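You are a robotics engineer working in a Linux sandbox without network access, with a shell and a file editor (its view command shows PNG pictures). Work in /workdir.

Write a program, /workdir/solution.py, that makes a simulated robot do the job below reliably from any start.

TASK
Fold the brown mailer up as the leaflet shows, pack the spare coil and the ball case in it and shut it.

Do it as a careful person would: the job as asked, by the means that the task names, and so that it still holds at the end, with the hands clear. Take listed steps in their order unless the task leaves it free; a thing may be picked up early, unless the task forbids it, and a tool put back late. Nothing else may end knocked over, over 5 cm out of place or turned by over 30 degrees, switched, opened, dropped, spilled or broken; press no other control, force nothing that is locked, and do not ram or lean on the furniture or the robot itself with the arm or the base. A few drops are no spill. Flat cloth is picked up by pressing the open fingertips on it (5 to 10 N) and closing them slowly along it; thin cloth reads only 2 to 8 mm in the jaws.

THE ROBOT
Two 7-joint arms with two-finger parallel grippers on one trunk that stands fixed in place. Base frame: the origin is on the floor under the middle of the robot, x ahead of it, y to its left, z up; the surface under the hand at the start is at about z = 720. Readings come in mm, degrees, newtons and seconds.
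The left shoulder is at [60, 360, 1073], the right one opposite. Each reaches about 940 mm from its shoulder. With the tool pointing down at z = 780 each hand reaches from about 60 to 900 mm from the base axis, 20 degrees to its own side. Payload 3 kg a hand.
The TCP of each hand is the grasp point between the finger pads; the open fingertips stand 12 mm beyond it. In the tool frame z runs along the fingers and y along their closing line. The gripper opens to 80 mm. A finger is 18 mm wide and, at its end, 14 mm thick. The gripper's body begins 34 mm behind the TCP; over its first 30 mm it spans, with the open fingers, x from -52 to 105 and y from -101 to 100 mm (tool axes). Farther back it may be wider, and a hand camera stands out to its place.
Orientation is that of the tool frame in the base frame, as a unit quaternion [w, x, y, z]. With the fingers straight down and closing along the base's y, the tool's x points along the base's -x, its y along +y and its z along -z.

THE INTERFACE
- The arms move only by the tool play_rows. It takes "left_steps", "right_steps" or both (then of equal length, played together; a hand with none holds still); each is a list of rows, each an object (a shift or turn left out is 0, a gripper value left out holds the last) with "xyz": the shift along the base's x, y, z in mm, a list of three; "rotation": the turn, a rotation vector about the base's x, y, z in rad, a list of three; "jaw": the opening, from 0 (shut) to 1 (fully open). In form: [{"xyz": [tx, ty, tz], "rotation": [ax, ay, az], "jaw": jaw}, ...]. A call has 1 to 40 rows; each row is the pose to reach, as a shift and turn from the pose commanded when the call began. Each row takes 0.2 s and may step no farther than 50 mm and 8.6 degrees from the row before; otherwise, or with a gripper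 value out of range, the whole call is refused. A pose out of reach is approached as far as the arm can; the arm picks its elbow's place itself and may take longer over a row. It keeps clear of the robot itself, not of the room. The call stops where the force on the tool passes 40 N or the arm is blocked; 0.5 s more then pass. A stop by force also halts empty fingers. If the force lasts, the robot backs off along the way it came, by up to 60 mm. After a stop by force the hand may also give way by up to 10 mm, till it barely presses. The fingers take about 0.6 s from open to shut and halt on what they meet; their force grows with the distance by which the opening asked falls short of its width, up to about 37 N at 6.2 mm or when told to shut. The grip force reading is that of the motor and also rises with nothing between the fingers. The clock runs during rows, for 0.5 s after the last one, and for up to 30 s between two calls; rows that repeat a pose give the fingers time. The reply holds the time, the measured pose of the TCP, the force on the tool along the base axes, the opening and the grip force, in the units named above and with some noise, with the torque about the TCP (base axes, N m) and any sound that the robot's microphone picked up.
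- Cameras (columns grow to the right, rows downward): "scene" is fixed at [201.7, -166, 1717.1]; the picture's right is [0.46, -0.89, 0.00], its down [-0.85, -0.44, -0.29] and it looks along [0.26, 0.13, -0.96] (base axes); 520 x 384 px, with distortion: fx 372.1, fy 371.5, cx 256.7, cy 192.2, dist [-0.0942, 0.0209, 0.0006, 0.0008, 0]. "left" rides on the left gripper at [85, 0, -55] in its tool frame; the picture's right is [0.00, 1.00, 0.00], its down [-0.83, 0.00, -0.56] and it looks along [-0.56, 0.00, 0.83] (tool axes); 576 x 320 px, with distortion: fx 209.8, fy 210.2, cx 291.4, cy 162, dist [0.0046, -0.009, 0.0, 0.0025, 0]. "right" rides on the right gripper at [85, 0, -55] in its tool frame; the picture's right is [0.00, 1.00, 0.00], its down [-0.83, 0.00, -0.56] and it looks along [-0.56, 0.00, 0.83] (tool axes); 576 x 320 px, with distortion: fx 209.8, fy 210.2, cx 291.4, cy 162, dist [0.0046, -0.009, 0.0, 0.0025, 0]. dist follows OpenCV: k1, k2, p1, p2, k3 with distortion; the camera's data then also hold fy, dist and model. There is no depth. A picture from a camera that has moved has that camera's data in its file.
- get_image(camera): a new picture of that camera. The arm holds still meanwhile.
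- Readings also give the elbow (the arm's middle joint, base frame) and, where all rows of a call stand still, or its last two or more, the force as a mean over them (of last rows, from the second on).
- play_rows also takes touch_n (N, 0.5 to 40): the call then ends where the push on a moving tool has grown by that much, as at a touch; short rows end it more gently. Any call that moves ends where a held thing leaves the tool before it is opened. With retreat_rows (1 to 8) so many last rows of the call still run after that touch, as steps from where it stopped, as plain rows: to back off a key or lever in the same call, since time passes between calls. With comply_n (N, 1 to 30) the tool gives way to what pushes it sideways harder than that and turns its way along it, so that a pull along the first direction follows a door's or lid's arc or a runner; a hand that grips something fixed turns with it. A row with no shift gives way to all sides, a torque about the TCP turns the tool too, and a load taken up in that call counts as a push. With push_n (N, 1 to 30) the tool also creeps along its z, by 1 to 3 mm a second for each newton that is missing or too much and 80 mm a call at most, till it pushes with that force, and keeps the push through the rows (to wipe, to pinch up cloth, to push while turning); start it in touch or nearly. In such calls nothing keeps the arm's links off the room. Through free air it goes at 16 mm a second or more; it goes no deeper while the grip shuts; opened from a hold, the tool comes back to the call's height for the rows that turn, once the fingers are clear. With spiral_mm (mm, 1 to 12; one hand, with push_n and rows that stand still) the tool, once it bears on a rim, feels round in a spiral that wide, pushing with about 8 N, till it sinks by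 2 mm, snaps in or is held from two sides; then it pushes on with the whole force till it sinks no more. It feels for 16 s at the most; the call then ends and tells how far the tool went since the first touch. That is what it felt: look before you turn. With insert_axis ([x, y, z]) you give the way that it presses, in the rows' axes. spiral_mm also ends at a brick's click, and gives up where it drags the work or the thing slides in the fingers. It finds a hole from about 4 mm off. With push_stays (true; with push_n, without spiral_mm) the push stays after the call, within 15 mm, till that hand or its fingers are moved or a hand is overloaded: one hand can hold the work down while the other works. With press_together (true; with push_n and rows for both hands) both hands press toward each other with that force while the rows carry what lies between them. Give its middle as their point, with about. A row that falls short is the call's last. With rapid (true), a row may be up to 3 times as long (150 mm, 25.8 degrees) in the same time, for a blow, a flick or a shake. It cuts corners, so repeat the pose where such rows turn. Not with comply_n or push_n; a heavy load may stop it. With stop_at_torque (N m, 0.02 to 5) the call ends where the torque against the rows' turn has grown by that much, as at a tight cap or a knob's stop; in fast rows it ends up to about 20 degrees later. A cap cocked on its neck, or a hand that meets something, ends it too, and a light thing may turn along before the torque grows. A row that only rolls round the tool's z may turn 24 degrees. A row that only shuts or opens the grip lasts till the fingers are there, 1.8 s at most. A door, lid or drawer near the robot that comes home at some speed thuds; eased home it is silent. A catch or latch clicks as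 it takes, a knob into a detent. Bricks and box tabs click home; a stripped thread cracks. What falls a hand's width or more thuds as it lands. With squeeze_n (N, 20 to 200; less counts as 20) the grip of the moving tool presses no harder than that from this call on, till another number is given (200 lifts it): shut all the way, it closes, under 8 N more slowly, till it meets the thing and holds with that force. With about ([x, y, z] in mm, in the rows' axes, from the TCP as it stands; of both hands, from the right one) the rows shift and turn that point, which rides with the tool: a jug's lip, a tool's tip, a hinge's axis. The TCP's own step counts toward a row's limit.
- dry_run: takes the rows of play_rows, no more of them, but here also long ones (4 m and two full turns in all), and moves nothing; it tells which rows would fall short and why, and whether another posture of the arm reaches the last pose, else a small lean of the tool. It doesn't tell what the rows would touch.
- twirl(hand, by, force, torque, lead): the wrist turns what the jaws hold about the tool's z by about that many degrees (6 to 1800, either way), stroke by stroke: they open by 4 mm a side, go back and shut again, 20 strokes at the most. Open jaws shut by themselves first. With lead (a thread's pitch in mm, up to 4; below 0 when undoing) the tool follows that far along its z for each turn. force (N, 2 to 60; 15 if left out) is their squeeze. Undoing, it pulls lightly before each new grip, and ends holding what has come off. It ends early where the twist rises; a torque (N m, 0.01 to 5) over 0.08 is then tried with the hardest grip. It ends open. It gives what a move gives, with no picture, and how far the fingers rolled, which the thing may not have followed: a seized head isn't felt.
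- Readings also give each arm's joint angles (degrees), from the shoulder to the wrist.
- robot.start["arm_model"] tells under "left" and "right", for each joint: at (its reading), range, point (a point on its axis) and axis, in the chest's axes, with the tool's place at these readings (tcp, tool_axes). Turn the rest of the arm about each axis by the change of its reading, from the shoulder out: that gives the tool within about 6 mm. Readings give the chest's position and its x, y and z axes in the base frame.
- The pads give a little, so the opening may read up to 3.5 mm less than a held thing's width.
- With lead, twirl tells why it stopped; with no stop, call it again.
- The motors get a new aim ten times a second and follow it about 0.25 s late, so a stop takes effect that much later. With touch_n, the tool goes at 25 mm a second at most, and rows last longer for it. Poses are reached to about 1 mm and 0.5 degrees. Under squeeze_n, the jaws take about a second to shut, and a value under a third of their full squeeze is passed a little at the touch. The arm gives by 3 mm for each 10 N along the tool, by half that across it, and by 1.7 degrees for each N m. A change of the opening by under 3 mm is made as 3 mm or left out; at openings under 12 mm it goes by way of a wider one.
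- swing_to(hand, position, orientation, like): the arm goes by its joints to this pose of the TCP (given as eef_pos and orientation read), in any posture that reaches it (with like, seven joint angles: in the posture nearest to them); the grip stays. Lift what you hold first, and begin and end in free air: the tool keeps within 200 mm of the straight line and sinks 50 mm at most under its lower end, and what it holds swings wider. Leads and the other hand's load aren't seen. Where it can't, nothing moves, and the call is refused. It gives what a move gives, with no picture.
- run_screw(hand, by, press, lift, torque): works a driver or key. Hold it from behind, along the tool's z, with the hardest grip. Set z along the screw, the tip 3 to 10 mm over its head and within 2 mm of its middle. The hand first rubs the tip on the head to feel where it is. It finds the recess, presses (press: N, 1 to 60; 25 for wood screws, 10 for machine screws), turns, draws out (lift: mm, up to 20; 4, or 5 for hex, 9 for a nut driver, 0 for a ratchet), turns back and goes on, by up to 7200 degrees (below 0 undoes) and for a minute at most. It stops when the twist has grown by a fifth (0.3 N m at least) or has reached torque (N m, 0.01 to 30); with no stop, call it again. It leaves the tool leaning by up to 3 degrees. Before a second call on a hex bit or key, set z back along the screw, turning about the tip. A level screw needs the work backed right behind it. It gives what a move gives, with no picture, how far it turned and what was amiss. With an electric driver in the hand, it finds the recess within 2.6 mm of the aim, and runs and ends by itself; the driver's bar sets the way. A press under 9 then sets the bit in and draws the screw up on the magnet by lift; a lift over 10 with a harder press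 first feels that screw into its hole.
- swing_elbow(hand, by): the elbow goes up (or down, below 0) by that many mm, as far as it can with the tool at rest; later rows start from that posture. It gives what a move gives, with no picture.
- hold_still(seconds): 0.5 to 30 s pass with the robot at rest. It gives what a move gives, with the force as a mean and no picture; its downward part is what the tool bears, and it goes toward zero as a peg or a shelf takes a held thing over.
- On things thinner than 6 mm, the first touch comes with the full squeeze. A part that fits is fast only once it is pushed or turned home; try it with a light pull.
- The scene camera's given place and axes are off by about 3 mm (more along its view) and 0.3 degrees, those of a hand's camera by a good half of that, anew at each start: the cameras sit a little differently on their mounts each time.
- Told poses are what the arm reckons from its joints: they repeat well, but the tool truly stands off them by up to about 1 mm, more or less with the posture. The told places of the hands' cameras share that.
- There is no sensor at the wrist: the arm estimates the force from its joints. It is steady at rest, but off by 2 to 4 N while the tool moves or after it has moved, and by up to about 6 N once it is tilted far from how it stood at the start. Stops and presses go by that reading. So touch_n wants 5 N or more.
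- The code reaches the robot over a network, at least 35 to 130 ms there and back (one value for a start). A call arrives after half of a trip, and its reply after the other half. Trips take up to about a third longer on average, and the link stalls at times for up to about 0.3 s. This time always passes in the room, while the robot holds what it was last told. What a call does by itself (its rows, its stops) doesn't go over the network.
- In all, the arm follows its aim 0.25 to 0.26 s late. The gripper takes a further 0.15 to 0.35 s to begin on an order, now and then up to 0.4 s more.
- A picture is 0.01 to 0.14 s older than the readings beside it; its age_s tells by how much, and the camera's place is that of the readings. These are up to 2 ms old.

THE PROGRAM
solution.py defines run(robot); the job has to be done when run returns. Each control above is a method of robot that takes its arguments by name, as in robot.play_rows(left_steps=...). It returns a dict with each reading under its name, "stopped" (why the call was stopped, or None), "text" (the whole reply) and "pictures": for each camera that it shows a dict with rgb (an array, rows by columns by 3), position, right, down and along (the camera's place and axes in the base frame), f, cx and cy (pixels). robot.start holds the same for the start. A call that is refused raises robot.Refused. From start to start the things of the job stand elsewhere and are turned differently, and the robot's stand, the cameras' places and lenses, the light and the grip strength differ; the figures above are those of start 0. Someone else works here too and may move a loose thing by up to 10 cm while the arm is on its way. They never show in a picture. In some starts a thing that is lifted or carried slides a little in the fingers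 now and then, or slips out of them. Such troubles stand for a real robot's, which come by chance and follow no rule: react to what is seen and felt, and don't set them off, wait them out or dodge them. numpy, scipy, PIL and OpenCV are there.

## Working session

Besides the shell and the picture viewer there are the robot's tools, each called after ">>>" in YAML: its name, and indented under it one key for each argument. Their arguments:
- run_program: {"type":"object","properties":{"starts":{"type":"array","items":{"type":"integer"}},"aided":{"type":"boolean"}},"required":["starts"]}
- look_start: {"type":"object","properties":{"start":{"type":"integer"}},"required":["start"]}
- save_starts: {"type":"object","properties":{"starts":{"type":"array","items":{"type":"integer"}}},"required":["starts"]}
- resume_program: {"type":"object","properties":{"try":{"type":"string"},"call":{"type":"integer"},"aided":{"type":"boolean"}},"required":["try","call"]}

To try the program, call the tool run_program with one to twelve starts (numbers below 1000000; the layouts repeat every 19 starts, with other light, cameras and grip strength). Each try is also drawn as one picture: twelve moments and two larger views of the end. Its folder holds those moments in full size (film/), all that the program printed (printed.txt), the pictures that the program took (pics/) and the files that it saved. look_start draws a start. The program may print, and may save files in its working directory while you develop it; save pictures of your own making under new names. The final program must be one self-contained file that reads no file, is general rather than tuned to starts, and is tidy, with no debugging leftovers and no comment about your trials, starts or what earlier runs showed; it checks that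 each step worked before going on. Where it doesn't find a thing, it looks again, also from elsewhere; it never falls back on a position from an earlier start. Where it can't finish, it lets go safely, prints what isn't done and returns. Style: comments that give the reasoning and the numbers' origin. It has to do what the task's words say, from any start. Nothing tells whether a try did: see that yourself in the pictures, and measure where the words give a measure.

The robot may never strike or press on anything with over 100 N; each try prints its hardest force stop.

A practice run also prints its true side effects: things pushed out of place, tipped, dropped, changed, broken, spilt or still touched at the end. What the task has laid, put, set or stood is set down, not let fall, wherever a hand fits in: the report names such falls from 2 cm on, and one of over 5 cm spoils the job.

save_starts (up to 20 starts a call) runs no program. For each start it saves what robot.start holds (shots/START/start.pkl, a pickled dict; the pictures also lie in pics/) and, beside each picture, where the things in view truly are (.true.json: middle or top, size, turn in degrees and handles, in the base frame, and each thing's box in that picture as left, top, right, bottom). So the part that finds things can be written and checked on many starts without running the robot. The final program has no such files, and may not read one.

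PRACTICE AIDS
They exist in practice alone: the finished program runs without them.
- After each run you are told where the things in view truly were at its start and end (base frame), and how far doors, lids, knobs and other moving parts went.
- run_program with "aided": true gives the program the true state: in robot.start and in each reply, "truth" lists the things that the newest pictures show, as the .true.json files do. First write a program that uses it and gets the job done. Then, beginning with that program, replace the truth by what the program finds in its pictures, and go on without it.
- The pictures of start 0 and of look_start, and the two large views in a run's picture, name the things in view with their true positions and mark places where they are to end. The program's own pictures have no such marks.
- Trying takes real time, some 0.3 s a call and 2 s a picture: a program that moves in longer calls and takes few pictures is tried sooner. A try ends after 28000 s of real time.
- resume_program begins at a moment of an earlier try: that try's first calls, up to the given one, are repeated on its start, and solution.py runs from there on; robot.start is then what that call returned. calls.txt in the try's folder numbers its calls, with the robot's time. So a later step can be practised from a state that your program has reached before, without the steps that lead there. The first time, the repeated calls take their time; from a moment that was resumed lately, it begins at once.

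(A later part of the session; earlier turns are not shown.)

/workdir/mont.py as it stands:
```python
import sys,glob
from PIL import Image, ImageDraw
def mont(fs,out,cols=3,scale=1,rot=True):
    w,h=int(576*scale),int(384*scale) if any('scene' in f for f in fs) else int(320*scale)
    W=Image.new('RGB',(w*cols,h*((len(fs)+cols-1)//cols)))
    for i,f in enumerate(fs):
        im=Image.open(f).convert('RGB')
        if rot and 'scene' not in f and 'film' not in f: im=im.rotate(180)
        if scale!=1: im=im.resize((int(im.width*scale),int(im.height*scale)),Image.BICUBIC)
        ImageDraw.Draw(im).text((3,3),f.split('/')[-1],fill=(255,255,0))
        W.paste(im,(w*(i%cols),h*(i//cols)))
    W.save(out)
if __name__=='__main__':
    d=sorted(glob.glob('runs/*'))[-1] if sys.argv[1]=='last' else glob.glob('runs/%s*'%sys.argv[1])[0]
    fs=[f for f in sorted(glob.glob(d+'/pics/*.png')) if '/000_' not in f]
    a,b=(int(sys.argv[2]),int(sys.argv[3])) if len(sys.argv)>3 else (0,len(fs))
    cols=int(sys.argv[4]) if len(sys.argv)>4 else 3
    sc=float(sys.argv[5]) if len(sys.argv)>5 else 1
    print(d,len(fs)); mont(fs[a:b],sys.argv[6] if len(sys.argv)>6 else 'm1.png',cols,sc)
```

View /workdir/m1.png

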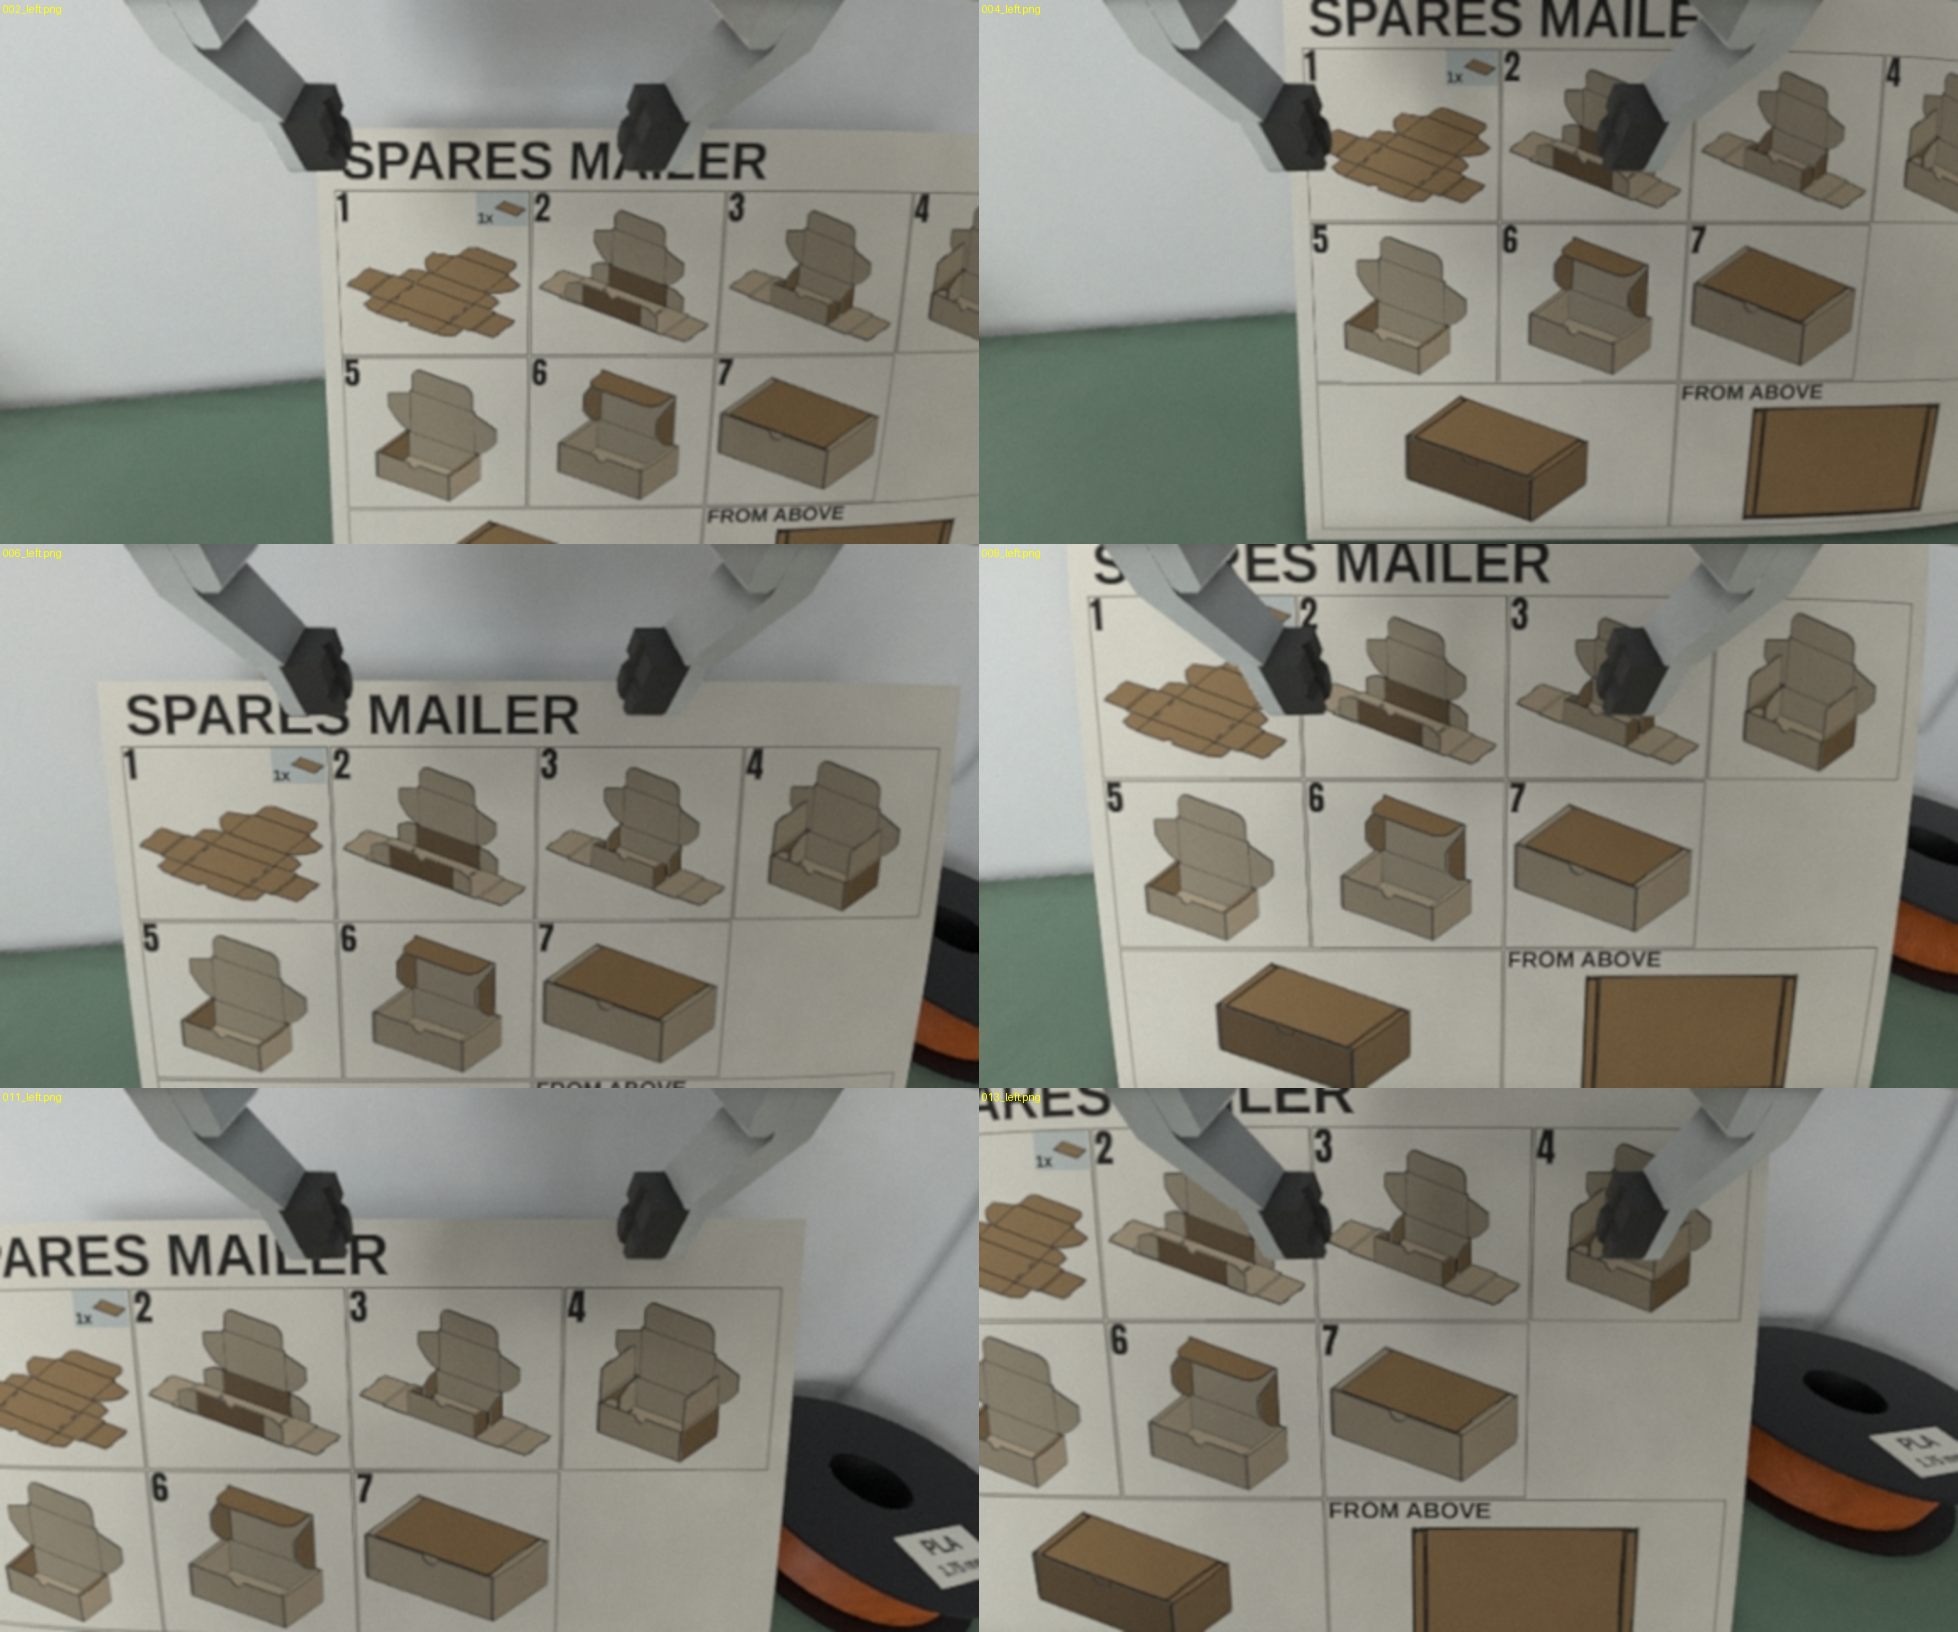

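View /workdir/m2.png

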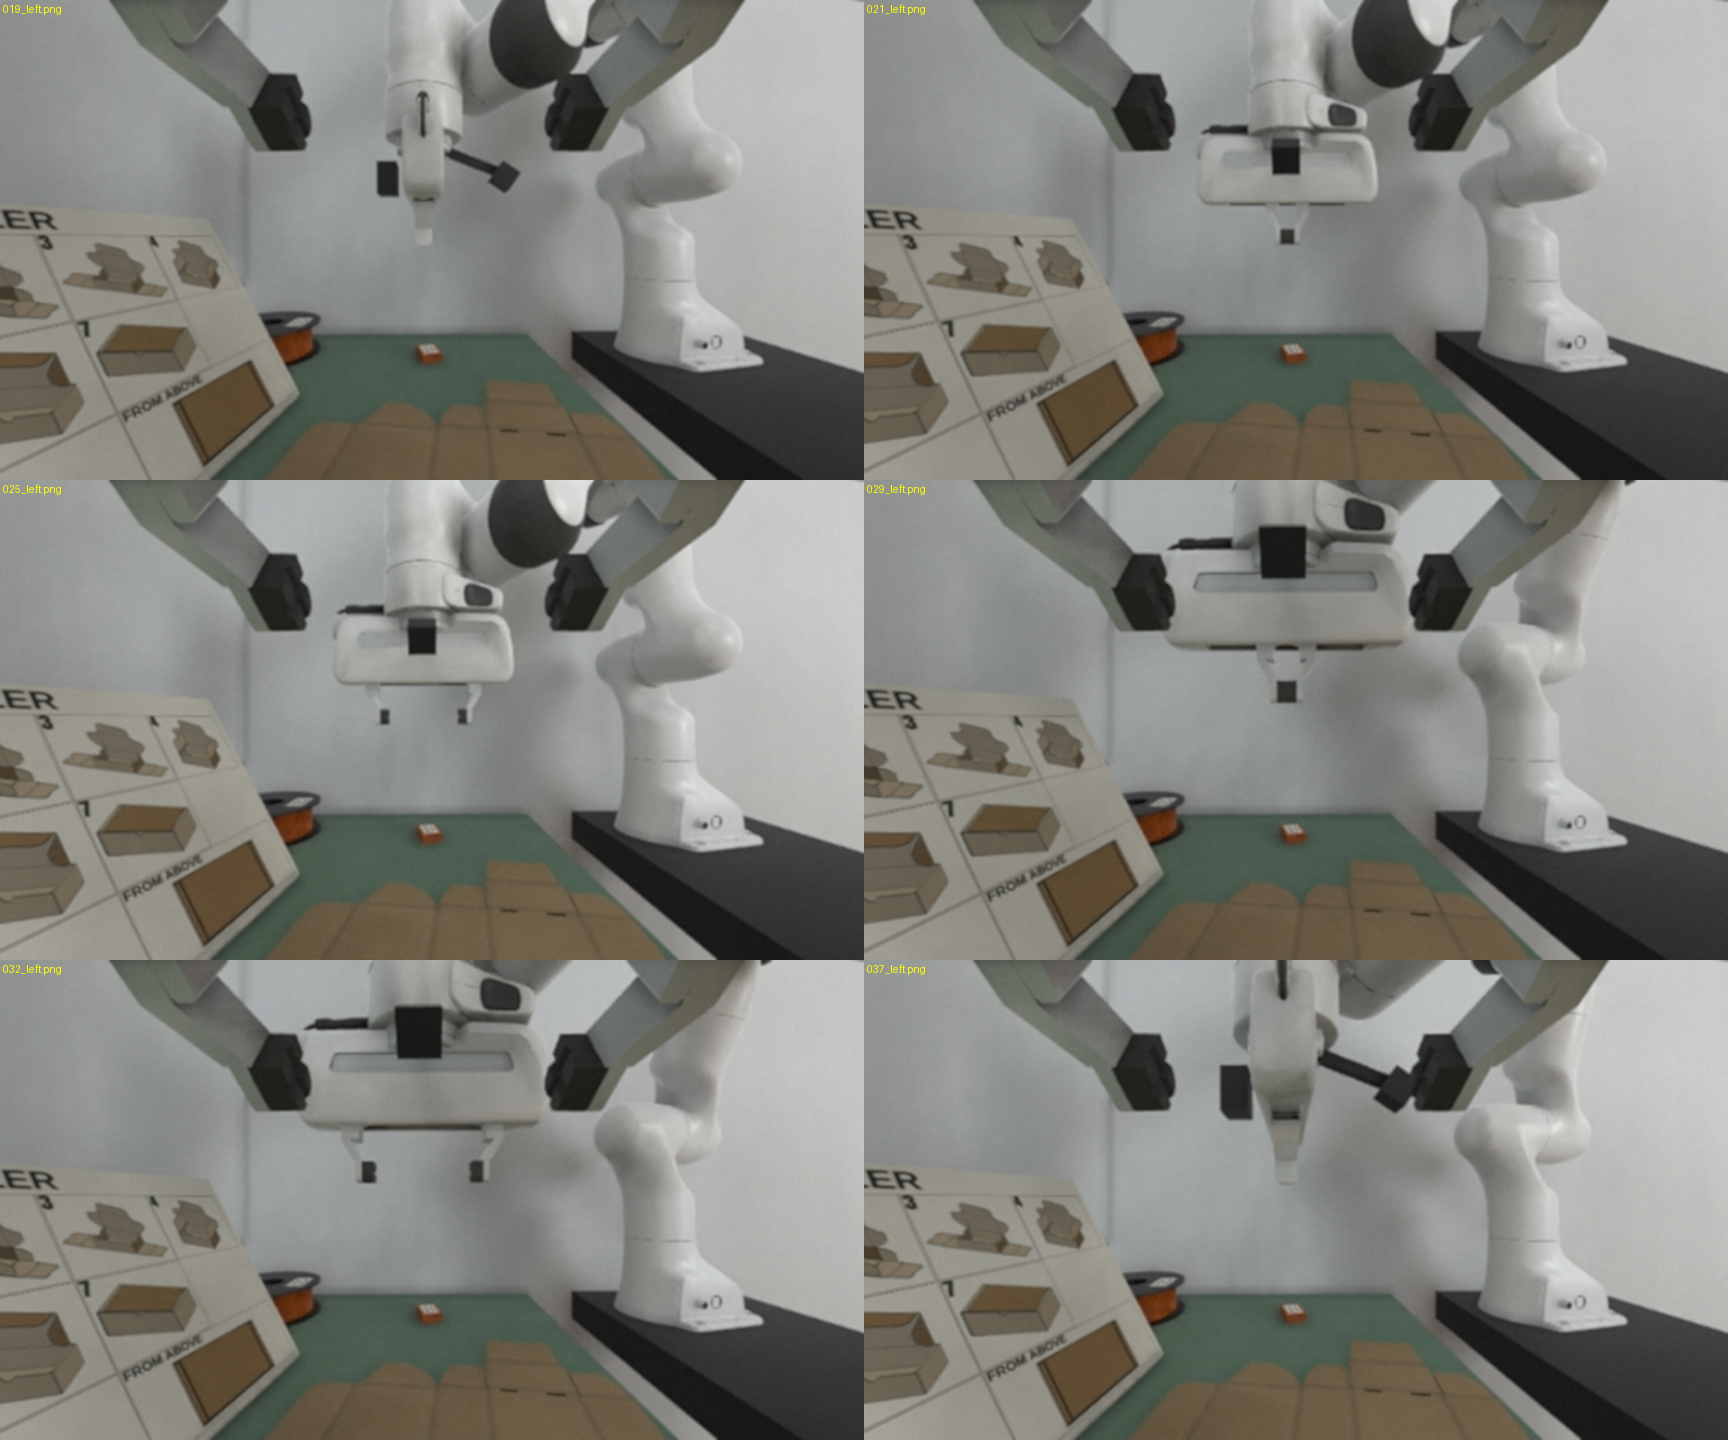

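```bash
mkdir -p /workdir/dev; cd /workdir; cat > dev/lib0.py <<'E'
import numpy as np
from scipy.spatial.transform import Rotation as Rot
np.set_printoptions(precision=1,suppress=True,linewidth=160)
def R_of(q): return Rot.from_quat([q[1],q[2],q[3],q[0]]).as_matrix()
Rx=lambda a: Rot.from_euler('x',a,degrees=True).as_matrix()
Ry=lambda a: Rot.from_euler('y',a,degrees=True).as_matrix()
Rz=lambda a: Rot.from_euler('z',a,degrees=True).as_matrix()
DOWN=np.diag([-1.,1,-1])
A=lambda *a: np.array(a,float)
HANDS=('left','right')
class Bot:
    def __init__(s,robot):
        s.r=robot; s.last=robot.start; s.cmd={}; s.T={}; s.n=0
        for h in HANDS: s.sync(h)
        s.note(robot.start)
        s.O=A(0,0,720); s.M=np.eye(3)
    def pose(s,h): return np.array(s.last[h+'_eef_pos']),R_of(s.last[h+'_orientation'])
    def sync(s,h): s.cmd[h]=s.pose(h)
    def note(s,r):
        t=r.get('truth')
        if t:
            for x in (t['things'] if isinstance(t,dict) else t): s.T[x['name'].replace('brown mailer ','')]=x
    def frame(s):
        m=s.T['brown mailer']; s.O=A(m['centre'][0],m['centre'][1],720); s.M=Rz(m['yaw'])
    def look(s,*cams,tag=''):
        old=s.T; s.T={}
        for c in cams: s.note(s.r.get_image(camera=c)); s.n+=1
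        m=s.T.get('brown mailer')
        print('LOOK',tag,'call',s.n,(m['centre'],m['yaw'],m['tilt']) if m else None,{''.join(w[0] for w in k.split()):v['now'] for k,v in sorted(s.T.items()) if 'now' in v and abs(v['now'])>0.5})
        old.update(s.T); s.T=old
    def play(s,paths,step=30,turn=7,quiet=False,**kw):
        """paths: {hand: [(p,R,jaw)...]} in the work frame, equal lengths"""
        rows={h:[] for h in paths}; cur={h:s.cmd[h] for h in paths}
        for i in range(len(next(iter(paths.values())))):
            tg={h:(s.O+s.M@np.array(paths[h][i][0],float),s.M@paths[h][i][1]) for h in paths}
            n=max(1,int(np.ceil(max(max(np.linalg.norm(tg[h][0]-cur[h][0])/step,np.degrees(Rot.from_matrix(tg[h][1]@cur[h][1].T).magnitude())/turn) for h in paths))))
            for h in paths:
                rv=Rot.from_matrix(tg[h][1]@cur[h][1].T).as_rotvec()
                for k in range(1,n+1):
                    rows[h].append((cur[h][0]+(tg[h][0]-cur[h][0])*k/n,Rot.from_rotvec(rv*k/n).as_matrix()@cur[h][1],paths[h][i][2] if len(paths[h][i])>2 else None))
                cur[h]=tg[h]
        N=len(next(iter(rows.values())))
        for a in range(0,N,40):
            args={}
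            for h in paths:
                p0,R0=s.cmd[h]; L=[]
                for p,R,j in rows[h][a:a+40]:
                    d={'xyz':[float(v) for v in p-p0],'rotation':[float(v) for v in Rot.from_matrix(R@R0.T).as_rotvec()]}
                    if j is not None: d['jaw']=float(j)/80
                    L.append(d)
                args[h+'_steps']=L
            r=s.last=s.r.play_rows(**args,**kw); s.n+=1
            extra=[l for l in r['text'].split('\n') if not l.startswith(('left_','right_','chest','clock','left joints','right joints','truth'))]
            for h in paths:
                s.cmd[h]=rows[h][a:a+40][-1][:2]
                p,R=s.pose(h); err=p-s.cmd[h][0]
                if not quiet or r['stopped'] or extra: print(s.n,h[0],s.M.T@(p-s.O),'err',s.M.T@err,'F',s.M.T@np.array(r[h+'_wrist_force']),'w',r[h+'_gripper_width'],r['stopped'] or '',extra or '')
                if r['stopped'] or 'push_n' in kw or 'comply_n' in kw or np.linalg.norm(err)>6: s.sync(h)
            if r['stopped']: break
        return r
    def go(s,h,p,R=None,jaw=None,**kw):
        if R is None: R=s.M.T@s.cmd[h][1]
        return s.play({h:[(p,R,jaw)]},**kw)
    def at(s,h): return s.M.T@(s.cmd[h][0]-s.O)
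    def rot(s,h): return s.M.T@s.cmd[h][1]
    def by(s,h,d,**kw): return s.go(h,s.at(h)+d,**kw)
def tool(z,x):
    z=np.array(z,float); z/=np.linalg.norm(z); x=np.array(x,float); x-=z*(x@z); x/=np.linalg.norm(x)
    return np.array([x,np.cross(z,x),z]).T
E
cat > dev/e1.py <<'E'
def run(robot):
    b=Bot(robot); b.frame()
    D=tool([0,0,-1],[0,-1,0])
    Dr=Ry(30)@D
    b.go('right',[90,0,120],Dr,0)
    b.go('right',[70,0,30]); 
    b.go('right',[70,0,5],touch_n=6,step=3)
    b.go('left',[-230,0,120],D,0)
    b.go('left',[-240,0,25])
    b.go('left',[-240,0,5],touch_n=5,step=2)
    z=b.at('left')[2]
    b.by('left',A(0,0,3)); 
    for i in range(7): b.by('left',A(0,0,-.5))
    b.go('left',[-240,0,25])
    b.go('left',[-195,0,25])
    b.go('left',[-195,0,18])
    for i in range(9): b.by('left',A(0,0,-.5))
    b.go('left',[-240,0,25])
    b.go('left',[-240,0,12.8])
    b.look('left','right','scene')
    b.go('left',[-232,0,12.8])
    for i in range(6): b.by('left',A(1,0,0))
    b.look('left','right','scene')
    p0=b.at('left')
    for a in (5,10,20,30,40):
        t=np.radians(a)
        b.go('left',p0+A(60*(1-np.cos(t))+a/20,0,60*np.sin(t)),step=3)
        b.look('left','scene')
E
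cat dev/lib0.py dev/e1.py > solution.py
```

```text
(no output)
```

>>> run_program:
  starts: [0]
  aided: true

```text
start 0: the program ran to its end; ended at 41 s after 56 calls; force stops 0; side effects: spares is still touched; picture: runs/004_start0/film.png
truly, at the start (base frame, mm): brown mailer middle [381.0, -61.0, 721.0], turned -98.0 degrees; spare coil middle [616.0, 228.0, 729.0], turned 70.0 degrees; brown mailer inside top [385.0, -62.0, 723.0], turned -98.0 degrees; ball case middle [493.0, -387.0, 729.0], turned -76.0 degrees; brown mailer left lid wing middle [557.0, 15.0, 721.0], turned to 0.0 degrees (shut 90.0, open 0.0); brown mailer left back ear middle [476.0, 35.0, 721.0], turned to 0.0 degrees (shut 90.0, open 0.0); brown mailer left inner wall middle [405.0, 123.0, 721.0], turned to 0.0 degrees (shut 90.0, open 0.0); brown mailer left wall top middle [401.0, 90.0, 721.0], turned to 0.0 degrees (shut 90.0, open 0.0); brown mailer left outer wall middle [396.0, 57.0, 721.0], turned to -0.0 degrees (shut 90.0, open 0.0); leaflet middle [806.0, -38.0, 853.0], turned -97.0 degrees; brown mailer lid middle [544.0, -83.0, 721.0], turned to -0.0 degrees (shut 90.0, open 0.0); brown mailer back wall middle [463.0, -72.0, 721.0], turned to -0.0 degrees (shut 90.0, open 0.0); brown mailer right lid wing middle [531.0, -181.0, 721.0], turned to 0.0 degrees (shut 90.0, open 0.0); brown mailer tuck flap middle [621.0, -93.0, 721.0], turned to -0.0 degrees (shut 90.0, open 0.0); brown mailer right inner wall middle [356.0, -246.0, 721.0], turned to 0.0 degrees (shut 90.0, open 0.0); brown mailer right back ear middle [447.0, -179.0, 721.0], turned to 0.0 degrees (shut 90.0, open 0.0)
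truly, at the end (base frame, mm): brown mailer middle [382.0, -64.0, 721.0], turned -97.0 degrees; spare coil middle [616.0, 228.0, 729.0], turned 70.0 degrees; brown mailer inside top [386.0, -65.0, 723.0], turned -97.0 degrees; ball case middle [493.0, -387.0, 729.0], turned -76.0 degrees; brown mailer left inner wall middle [405.0, 121.0, 723.0], turned to 0.0 degrees (shut 90.0, open 0.0); brown mailer right outer wall middle [366.0, -182.0, 722.0], turned to 0.0 degrees (shut 90.0, open 0.0); brown mailer left wall top middle [401.0, 88.0, 722.0], turned to 0.0 degrees (shut 90.0, open 0.0); brown mailer right wall top middle [362.0, -216.0, 722.0], turned to -0.0 degrees (shut 90.0, open 0.0); brown mailer right front ear middle [287.0, -161.0, 722.0], turned to 0.0 degrees (shut 90.0, open 0.0); brown mailer right back ear middle [449.0, -182.0, 722.0], turned to 0.0 degrees (shut 90.0, open 0.0); brown mailer left outer wall middle [397.0, 54.0, 722.0], turned to 0.7 degrees (shut 90.0, open 0.0); brown mailer front wall middle [300.0, -53.0, 722.0], turned to 0.0 degrees (shut 90.0, open 0.0); brown mailer back wall middle [464.0, -75.0, 721.0], turned to -0.0 degrees (shut 90.0, open 0.0); brown mailer right inner wall middle [358.0, -249.0, 722.0], turned to -0.0 degrees (shut 90.0, open 0.0); brown mailer left back ear middle [476.0, 33.0, 722.0], turned to 0.0 degrees (shut 90.0, open 0.0); brown mailer left front ear middle [315.0, 54.0, 722.0], turned to 0.0 degrees (shut 90.0, open 0.0)
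truly, parts that move: brown mailer left lid wing turns from 90 (shut) to 0 (open) degrees: 0 at the start, 0 to 0 on the way, 0 at the end; brown mailer left back ear turns from 90 (shut) to 0 (open) degrees: 0 at the start, 0 to 0 on the way, 0 at the end; brown mailer left inner wall turns from 90 (shut) to 0 (open) degrees: 0 at the start, 0 to 0 on the way, 0 at the end; brown mailer left wall top turns from 90 (shut) to 0 (open) degrees: 0 at the start, 0 to 0 on the way, 0 at the end; brown mailer left outer wall turns from 90 (shut) to 0 (open) degrees: -0 at the start, -0 to 0.8 on the way, 0.7 at the end; brown mailer lid turns from 90 (shut) to 0 (open) degrees: -0 at the start, -0 to -0 on the way, 0 at the end; brown mailer back wall turns from 90 (shut) to 0 (open) degrees: -0 at the start, -0 to -0 on the way, -0 at the end; brown mailer right lid wing turns from 90 (shut) to 0 (open) degrees: 0 at the start, 0 to 0 on the way, 0 at the end
.  -0.1  0. ] F [-0.6 -0.2  1.4] w 0.0  
14 l [-239.9    0.1   12.5] err [ 0.  -0.2  0.5] F [-0.6 -0.3  1.5] w 0.0  
15 l [-239.9   -0.9   24.8] err [ 0.1 -0.9 -0.2] F [-0.5  0.2 -1. ] w 0.0  
16 l [-195.3   -0.3   24.7] err [-0.3 -0.3 -0.3] F [-2.4 -0.3 -0.9] w 0.0  
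17 l [-195.    -0.5   18. ] err [-0.  -0.5  0. ] F [-1.6  0.6  0.6] w 0.0  
18 l [-195.1   -0.7   17. ] err [-0.1 -0.7 -0.5] F [-0.7  0.6  0.6] w 0.0  
19 l [-195.1   -0.6   17.1] err [-0.1 -0.6  0.1] F [-0.8  0.7  0.6] w 0.0  
20 l [-195.2   -0.7   15.9] err [-0.2 -0.7 -0.6] F [-0.7  0.2  0.7] w 0.0  
21 l [-195.1   -0.6   16. ] err [-0.1 -0.6  0. ] F [-0.7  0.3  0.6] w 0.0  
22 l [-195.2   -0.4   15.2] err [-0.2 -0.4 -0.3] F [-0.7 -0.7  1.9] w 0.0  
23 l [-195.2   -0.4   15.2] err [-0.2 -0.4  0.2] F [-0.5 -0.3  1.7] w 0.0  
24 l [-195.2   -0.4   15.2] err [-0.2 -0.4  0.7] F [-0.7 -0.7  3.6] w 0.0  
25 l [-195.2   -0.4   15.2] err [-0.2 -0.4  1.2] F [-0.7 -0.9  3.6] w 0.0  
26 l [-195.2   -0.4   15.1] err [-0.2 -0.4  1.6] F [-1.2 -1.5  6.4] w 0.0  
27 l [-239.6   -1.4   24.8] err [ 0.4 -1.4 -0.2] F [-0.7  0.6 -1.8] w 0.0  
28 l [-240.    -0.1   12.7] err [-0.  -0.1 -0.1] F [-1.9  0.7  0.6] w 0.0  
LOOK  call 31 ([381.0, -61.0, 721.0], -97.0, 0) {}
32 l [-231.4   -0.8   12.4] err [ 0.6 -0.8 -0.4] F [-3.1  0.5  1.3] w 0.0  
33 l [-231.6   -0.6   12.5] err [-0.6 -0.6 -0.3] F [-3.1  0.9  0.3] w 0.0  
34 l [-230.2   -0.5   12.5] err [-0.2 -0.5 -0.3] F [-3.  -0.   0.4] w 0.0  
35 l [-229.1    0.1   12.4] err [-0.1  0.1 -0.4] F [-2.5  0.1 -0.4] w 0.0  
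36 l [-227.8   -0.2   12.4] err [ 0.2 -0.2 -0.4] F [-1.9  0.5 -0.5] w 0.0  
37 l [-227.8   -0.2   12.4] err [-0.8 -0.2 -0.4] F [-1.9  0.6 -0.4] w 0.0  
38 l [-226.5   -0.4   12.3] err [-0.5 -0.4 -0.5] F [-1.5  1.  -0.2] w 0.0  
LOOK  call 41 ([381.0, -63.0, 722.0], -97.0, 0) {}
42 l [-225.9   -0.    17.7] err [-0.4 -0.  -0.3] F [-1.7  0.9 -1.9] w 0.0  
LOOK  call 44 ([381.0, -64.0, 721.0], -97.0, 0) {'low': 0.8}
45 l [-224.6   -0.5   23. ] err [-0.  -0.5 -0.2] F [-2.7  0.7 -0.6] w 0.0  
LOOK  call 47 ([381.0, -64.0, 721.0], -97.0, 0) {'low': 0.8}
48 l [-221.7   -0.3   33.1] err [-0.3 -0.3 -0.2] F [-1.6 -0.7 -1.9] w 0.0  
LOOK  call 50 ([381.0, -64.0, 721.0], -97.0, 0) {'low': 0.8}
51 l [-216.    -0.1   42.5] err [ 0.5 -0.1 -0.3] F [-1.9 -0.7 -1.4] w 0.0  
LOOK  call 53 ([381.0, -64.0, 721.0], -97.0, 0) {'low': 0.7}
54 l [-210.    -0.3   51. ] err [-0.  -0.3 -0.4] F [-1.5  0.9 -0.2] w 0.0  
LOOK  call 56 ([382.0, -64.0, 721.0], -97.0, 0) {'low': 0.7}
```

```bash
cd /workdir; cat $(ls -d runs/* | tail -1)/printed.txt; python3 mont.py last 0 16 4 0.8
```

```text
1 r [ 89.3   0.3 120.3] err [-0.7  0.3  0.3] F [ 0.4 -0.2  1.9] w 0.0  
2 r [70.1 -0.3 30.3] err [ 0.1 -0.3  0.3] F [ 0.7 -0.5  1.6] w 0.0  
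3 r [69.7  0.8 20.3] err [-0.3  0.8 15.3] F [ 0.9 -0.9  2.8] w 0.0 stopped in row 5 (right hand): the force on the tool changed by as much as was asked; the commanded pose now lies on the row's line, as far along as the tool got ["stopped in row 5 (right hand): the force on the tool changed by as much as was asked; the commanded pose now lies on the row's line, as far along as the tool got"]
4 l [-229.9   -0.5  120.2] err [ 0.1 -0.5  0.2] F [-1.1  0.4  0.4] w 0.0  
5 l [-239.3   -0.4   25. ] err [ 0.7 -0.4  0. ] F [-0.8 -0.8  0.3] w 0.0  
6 l [-239.9    0.3   12.5] err [0.1 0.3 7.5] F [-1.3 -1.1  2.4] w 0.0 stopped in row 8 (left hand): the force on the tool changed by as much as was asked; the commanded pose now lies on the row's line, as far along as the tool got ["stopped in row 8 (left hand): the force on the tool changed by as much as was asked; the commanded pose now lies on the row's line, as far along as the tool got"]
7 l [-240.     0.2   15.4] err [-0.1 -0.1 -0.1] F [-0.8 -0.4 -1.2] w 0.0  
8 l [-239.9    0.3   15.4] err [0.  0.  0.4] F [-0.8 -0.4 -1.3] w 0.0  
9 l [-239.9    0.6   14.4] err [-0.   0.3 -0.1] F [-0.7  0.4  0.2] w 0.0  
10 l [-240.     0.5   14.4] err [-0.1  0.2  0.4] F [-0.6  0.3  0.2] w 0.0  
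11 l [-240.     0.4   13.5] err [-0.1  0.1  0. ] F [-1.1 -0.5  1.1] w 0.0  
12 l [-240.1    0.3   13.6] err [-0.2 -0.   0.6] F [-1.1 -0.6  1.1] w 0.0  
13 l [-239.9    0.2   12.5] err [ 0.  -0.1  0. ] F [-0.6 -0.2  1.4] w 0.0  
14 l [-239.9    0.1   12.5] err [ 0.  -0.2  0.5] F [-0.6 -0.3  1.5] w 0.0  
15 l [-239.9   -0.9   24.8] err [ 0.1 -0.9 -0.2] F [-0.5  0.2 -1. ] w 0.0  
16 l [-195.3   -0.3   24.7] err [-0.3 -0.3 -0.3] F [-2.4 -0.3 -0.9] w 0.0  
17 l [-195.    -0.5   18. ] err [-0.  -0.5  0. ] F [-1.6  0.6  0.6] w 0.0  
18 l [-195.1   -0.7   17. ] err [-0.1 -0.7 -0.5] F [-0.7  0.6  0.6] w 0.0  
19 l [-195.1   -0.6   17.1] err [-0.1 -0.6  0.1] F [-0.8  0.7  0.6] w 0.0  
20 l [-195.2   -0.7   15.9] err [-0.2 -0.7 -0.6] F [-0.7  0.2  0.7] w 0.0  
21 l [-195.1   -0.6   16. ] err [-0.1 -0.6  0. ] F [-0.7  0.3  0.6] w 0.0  
22 l [-195.2   -0.4   15.2] err [-0.2 -0.4 -0.3] F [-0.7 -0.7  1.9] w 0.0  
23 l [-195.2   -0.4   15.2] err [-0.2 -0.4  0.2] F [-0.5 -0.3  1.7] w 0.0  
24 l [-195.2   -0.4   15.2] err [-0.2 -0.4  0.7] F [-0.7 -0.7  3.6] w 0.0  
25 l [-195.2   -0.4   15.2] err [-0.2 -0.4  1.2] F [-0.7 -0.9  3.6] w 0.0  
26 l [-195.2   -0.4   15.1] err [-0.2 -0.4  1.6] F [-1.2 -1.5  6.4] w 0.0  
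27 l [-239.6   -1.4   24.8] err [ 0.4 -1.4 -0.2] F [-0.7  0.6 -1.8] w 0.0  
28 l [-240.    -0.1   12.7] err [-0.  -0.1 -0.1] F [-1.9  0.7  0.6] w 0.0  
LOOK  call 31 ([381.0, -61.0, 721.0], -97.0, 0) {}
32 l [-231.4   -0.8   12.4] err [ 0.6 -0.8 -0.4] F [-3.1  0.5  1.3] w 0.0  
33 l [-231.6   -0.6   12.5] err [-0.6 -0.6 -0.3] F [-3.1  0.9  0.3] w 0.0  
34 l [-230.2   -0.5   12.5] err [-0.2 -0.5 -0.3] F [-3.  -0.   0.4] w 0.0  
35 l [-229.1    0.1   12.4] err [-0.1  0.1 -0.4] F [-2.5  0.1 -0.4] w 0.0  
36 l [-227.8   -0.2   12.4] err [ 0.2 -0.2 -0.4] F [-1.9  0.5 -0.5] w 0.0  
37 l [-227.8   -0.2   12.4] err [-0.8 -0.2 -0.4] F [-1.9  0.6 -0.4] w 0.0  
38 l [-226.5   -0.4   12.3] err [-0.5 -0.4 -0.5] F [-1.5  1.  -0.2] w 0.0  
LOOK  call 41 ([381.0, -63.0, 722.0], -97.0, 0) {}
42 l [-225.9   -0.    17.7] err [-0.4 -0.  -0.3] F [-1.7  0.9 -1.9] w 0.0  
LOOK  call 44 ([381.0, -64.0, 721.0], -97.0, 0) {'low': 0.8}
45 l [-224.6   -0.5   23. ] err [-0.  -0.5 -0.2] F [-2.7  0.7 -0.6] w 0.0  
LOOK  call 47 ([381.0, -64.0, 721.0], -97.0, 0) {'low': 0.8}
48 l [-221.7   -0.3   33.1] err [-0.3 -0.3 -0.2] F [-1.6 -0.7 -1.9] w 0.0  
LOOK  call 50 ([381.0, -64.0, 721.0], -97.0, 0) {'low': 0.8}
51 l [-216.    -0.1   42.5] err [ 0.5 -0.1 -0.3] F [-1.9 -0.7 -1.4] w 0.0  
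LOOK  call 53 ([381.0, -64.0, 721.0], -97.0, 0) {'low': 0.7}
54 l [-210.    -0.3   51. ] err [-0.  -0.3 -0.4] F [-1.5  0.9 -0.2] w 0.0  
LOOK  call 56 ([382.0, -64.0, 721.0], -97.0, 0) {'low': 0.7}
runs/004_start0 16
```

View /workdir/m1.png

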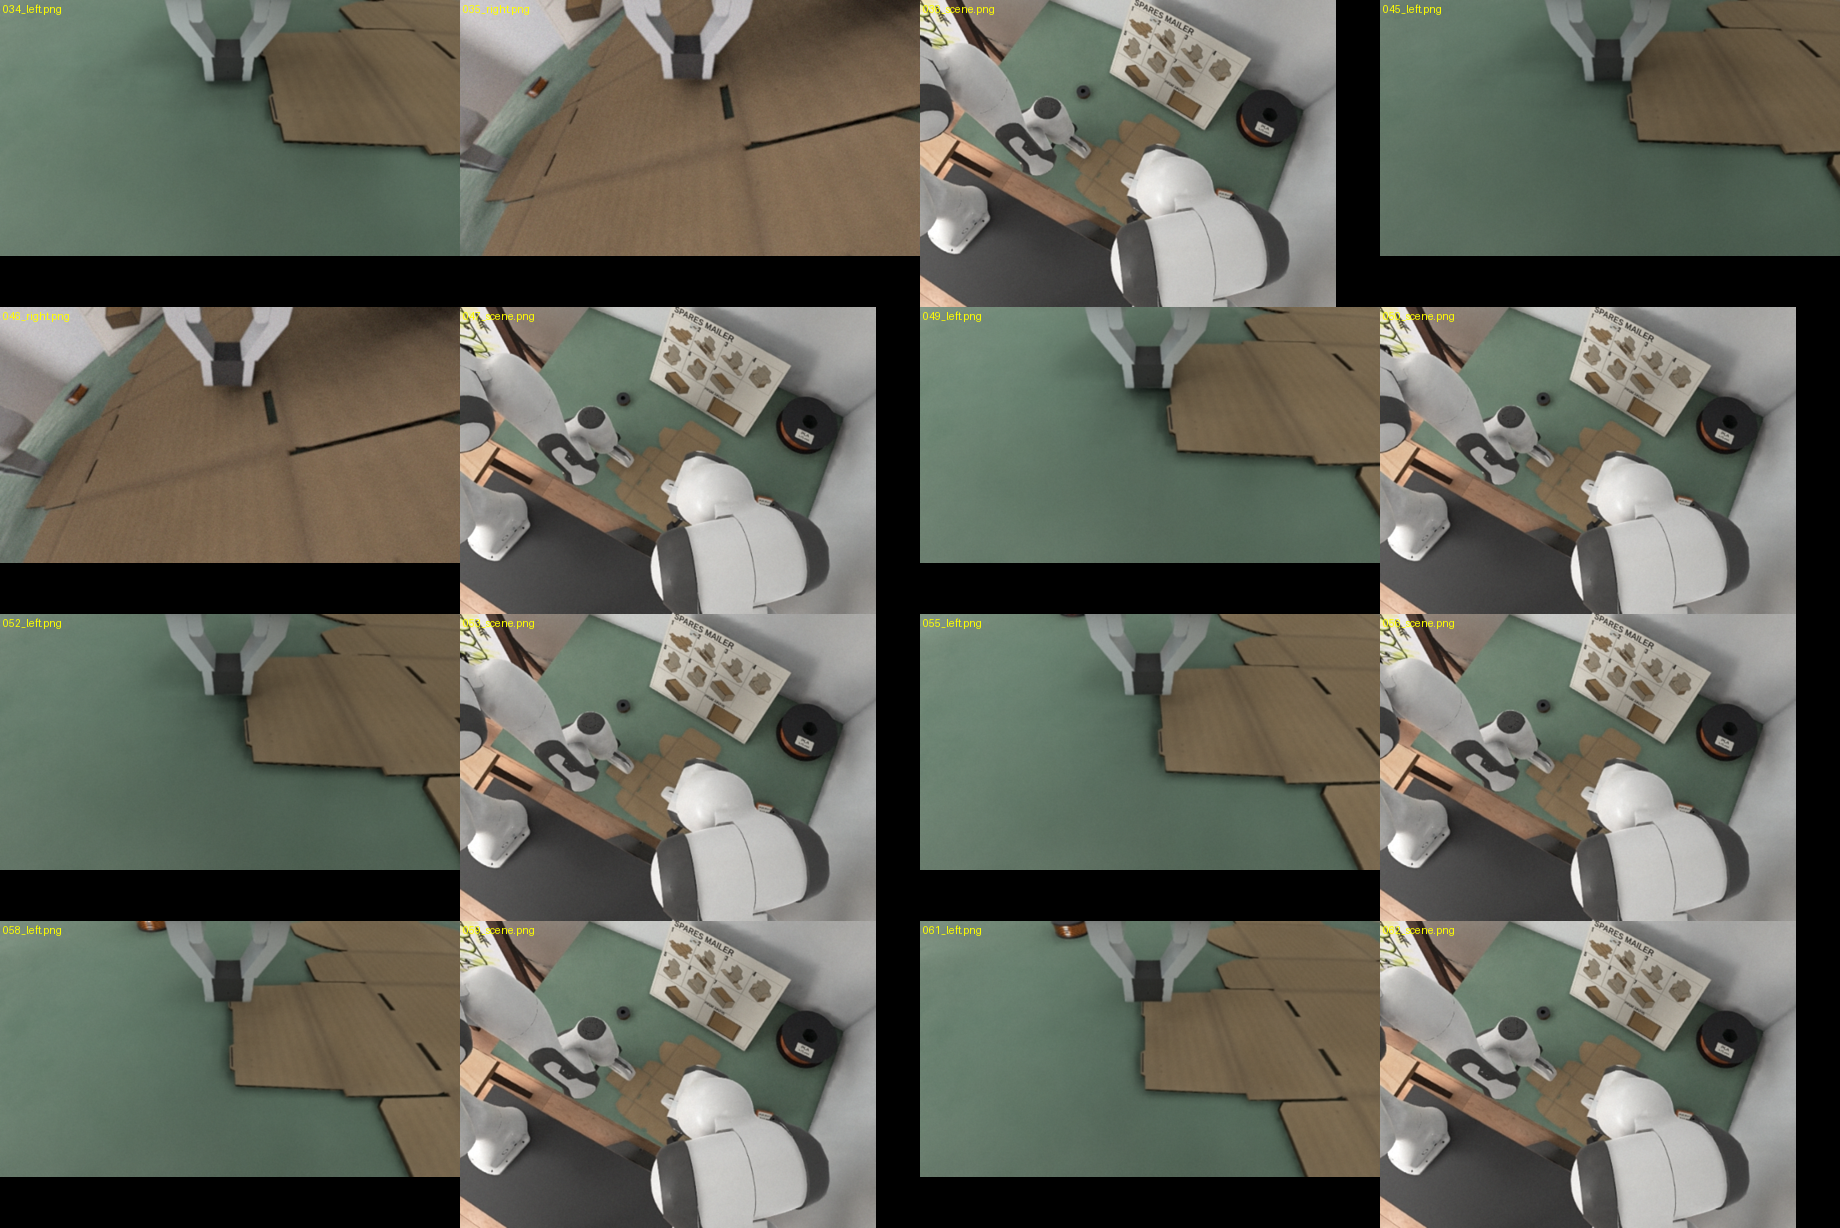

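```bash
cd /workdir; python3 - <<'E'
s=open('dev/lib0.py').read()
s=s.replace("HANDS=('left','right')","HANDS=('left','right')\nLOG=open('log.txt','w')\ndef print(*a):\n    LOG.write(' '.join(str(x) for x in a)+'\\n'); LOG.flush()")
s=s.replace("r['stopped'] or '',extra or '')","(r['stopped'] or '')[:70],[e[:150] for e in extra if not e.startswith('stopped')] or '')")
open('dev/lib0.py','w').write(s)
E
cat > dev/e1.py <<'E'
def run(robot):
    b=Bot(robot); b.frame()
    D=tool([0,0,-1],[0,-1,0])
    Dr=Ry(30)@D
    b.play({'right':[([90,0,120],Dr,0),([70,0,30],Dr),([70,0,14],Dr)],'left':[([-230,0,120],D,0),([-240,0,25],D),([-240,0,13],D)]})
    b.go('left',[-232,0,12.8])
    b.go('left',[-228,0,12.8])
    for i in range(2): b.by('left',A(1,0,0))
    p0=b.at('left')
    for a in (5,10,20,30,40,50,60):
        t=np.radians(a)
        b.go('left',p0+A(60*(1-np.cos(t))+a/20,0,60*np.sin(t)),step=3)
        b.look('left')
    b.by('left',A(15,0,0)); b.look('left')
    b.by('left',A(-40,0,0)); b.look('left')
    robot.hold_still(seconds=5); b.look('left')
E
cat dev/lib0.py dev/e1.py > solution.py
cat > last.sh <<'E'
cd /workdir; d=$(ls -d runs/* | tail -1); echo $d; cat $d/log.txt 2>/dev/null || cat $(find $d -name log.txt)
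E
chmod +x last.sh
```

```text
(no output)
```

>>> run_program:
  starts: [0]
  aided: true

```text
start 0: the program ran to its end; ended at 24 s after 25 calls; force stops 1, the hardest at 40 N; side effects: spares is still touched; picture: runs/005_start0/film.png
truly, at the start (base frame, mm): brown mailer middle [381.0, -61.0, 721.0], turned -98.0 degrees; spare coil middle [616.0, 228.0, 729.0], turned 70.0 degrees; brown mailer inside top [385.0, -62.0, 723.0], turned -98.0 degrees; ball case middle [493.0, -387.0, 729.0], turned -76.0 degrees; brown mailer left lid wing middle [557.0, 15.0, 721.0], turned to 0.0 degrees (shut 90.0, open 0.0); brown mailer left back ear middle [476.0, 35.0, 721.0], turned to 0.0 degrees (shut 90.0, open 0.0); brown mailer left inner wall middle [405.0, 123.0, 721.0], turned to 0.0 degrees (shut 90.0, open 0.0); brown mailer left wall top middle [401.0, 90.0, 721.0], turned to 0.0 degrees (shut 90.0, open 0.0); brown mailer left outer wall middle [396.0, 57.0, 721.0], turned to -0.0 degrees (shut 90.0, open 0.0); leaflet middle [806.0, -38.0, 853.0], turned -97.0 degrees; brown mailer lid middle [544.0, -83.0, 721.0], turned to -0.0 degrees (shut 90.0, open 0.0); brown mailer back wall middle [463.0, -72.0, 721.0], turned to -0.0 degrees (shut 90.0, open 0.0); brown mailer right lid wing middle [531.0, -181.0, 721.0], turned to 0.0 degrees (shut 90.0, open 0.0); brown mailer tuck flap middle [621.0, -93.0, 721.0], turned to -0.0 degrees (shut 90.0, open 0.0); brown mailer right inner wall middle [356.0, -246.0, 721.0], turned to 0.0 degrees (shut 90.0, open 0.0); brown mailer right back ear middle [447.0, -179.0, 721.0], turned to 0.0 degrees (shut 90.0, open 0.0)
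truly, at the end (base frame, mm): brown mailer middle [381.0, -65.0, 721.0], turned -97.0 degrees; spare coil middle [616.0, 228.0, 729.0], turned 70.0 degrees; brown mailer inside top [385.0, -66.0, 723.0], turned -97.0 degrees; ball case middle [493.0, -387.0, 729.0], turned -76.0 degrees; brown mailer right outer wall middle [366.0, -183.0, 722.0], turned to 0.1 degrees (shut 90.0, open 0.0); brown mailer left inner wall middle [405.0, 119.0, 724.0], turned to 1.3 degrees (shut 90.0, open 0.0); brown mailer right wall top middle [361.0, -217.0, 722.0], turned to -0.7 degrees (shut 90.0, open 0.0); brown mailer left wall top middle [401.0, 86.0, 722.0], turned to 1.2 degrees (shut 90.0, open 0.0); brown mailer right front ear middle [286.0, -162.0, 722.0], turned to 0.0 degrees (shut 90.0, open 0.0); brown mailer right back ear middle [448.0, -183.0, 722.0], turned to 0.1 degrees (shut 90.0, open 0.0); brown mailer front wall middle [299.0, -55.0, 722.0], turned to 0.1 degrees (shut 90.0, open 0.0); brown mailer back wall middle [464.0, -76.0, 721.0], turned to -0.0 degrees (shut 90.0, open 0.0); brown mailer left outer wall middle [396.0, 53.0, 722.0], turned to 0.5 degrees (shut 90.0, open 0.0); brown mailer right inner wall middle [357.0, -250.0, 722.0], turned to 0.7 degrees (shut 90.0, open 0.0); brown mailer left back ear middle [476.0, 31.0, 722.0], turned to -0.0 degrees (shut 90.0, open 0.0); brown mailer left front ear middle [314.0, 52.0, 722.0], turned to -0.0 degrees (shut 90.0, open 0.0)
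truly, parts that move: brown mailer left lid wing turns from 90 (shut) to 0 (open) degrees: 0 at the start, 0 to 0 on the way, 0 at the end; brown mailer left back ear turns from 90 (shut) to 0 (open) degrees: 0 at the start, 0 to 0 on the way, -0 at the end; brown mailer left inner wall turns from 90 (shut) to 0 (open) degrees: 0 at the start, 0 to 1.5 on the way, 1.3 at the end; brown mailer left wall top turns from 90 (shut) to 0 (open) degrees: 0 at the start, 0 to 1.7 on the way, 1.2 at the end; brown mailer left outer wall turns from 90 (shut) to 0 (open) degrees: -0 at the start, -0 to 2.3 on the way, 0.5 at the end; brown mailer lid turns from 90 (shut) to 0 (open) degrees: -0 at the start, -0 to -0 on the way, -0 at the end; brown mailer back wall turns from 90 (shut) to 0 (open) degrees: -0 at the start, -0 to -0 on the way, -0 at the end; brown mailer right lid wing turns from 90 (shut) to 0 (open) degrees: 0 at the start, 0 to 0 on the way, 0 at the end
```

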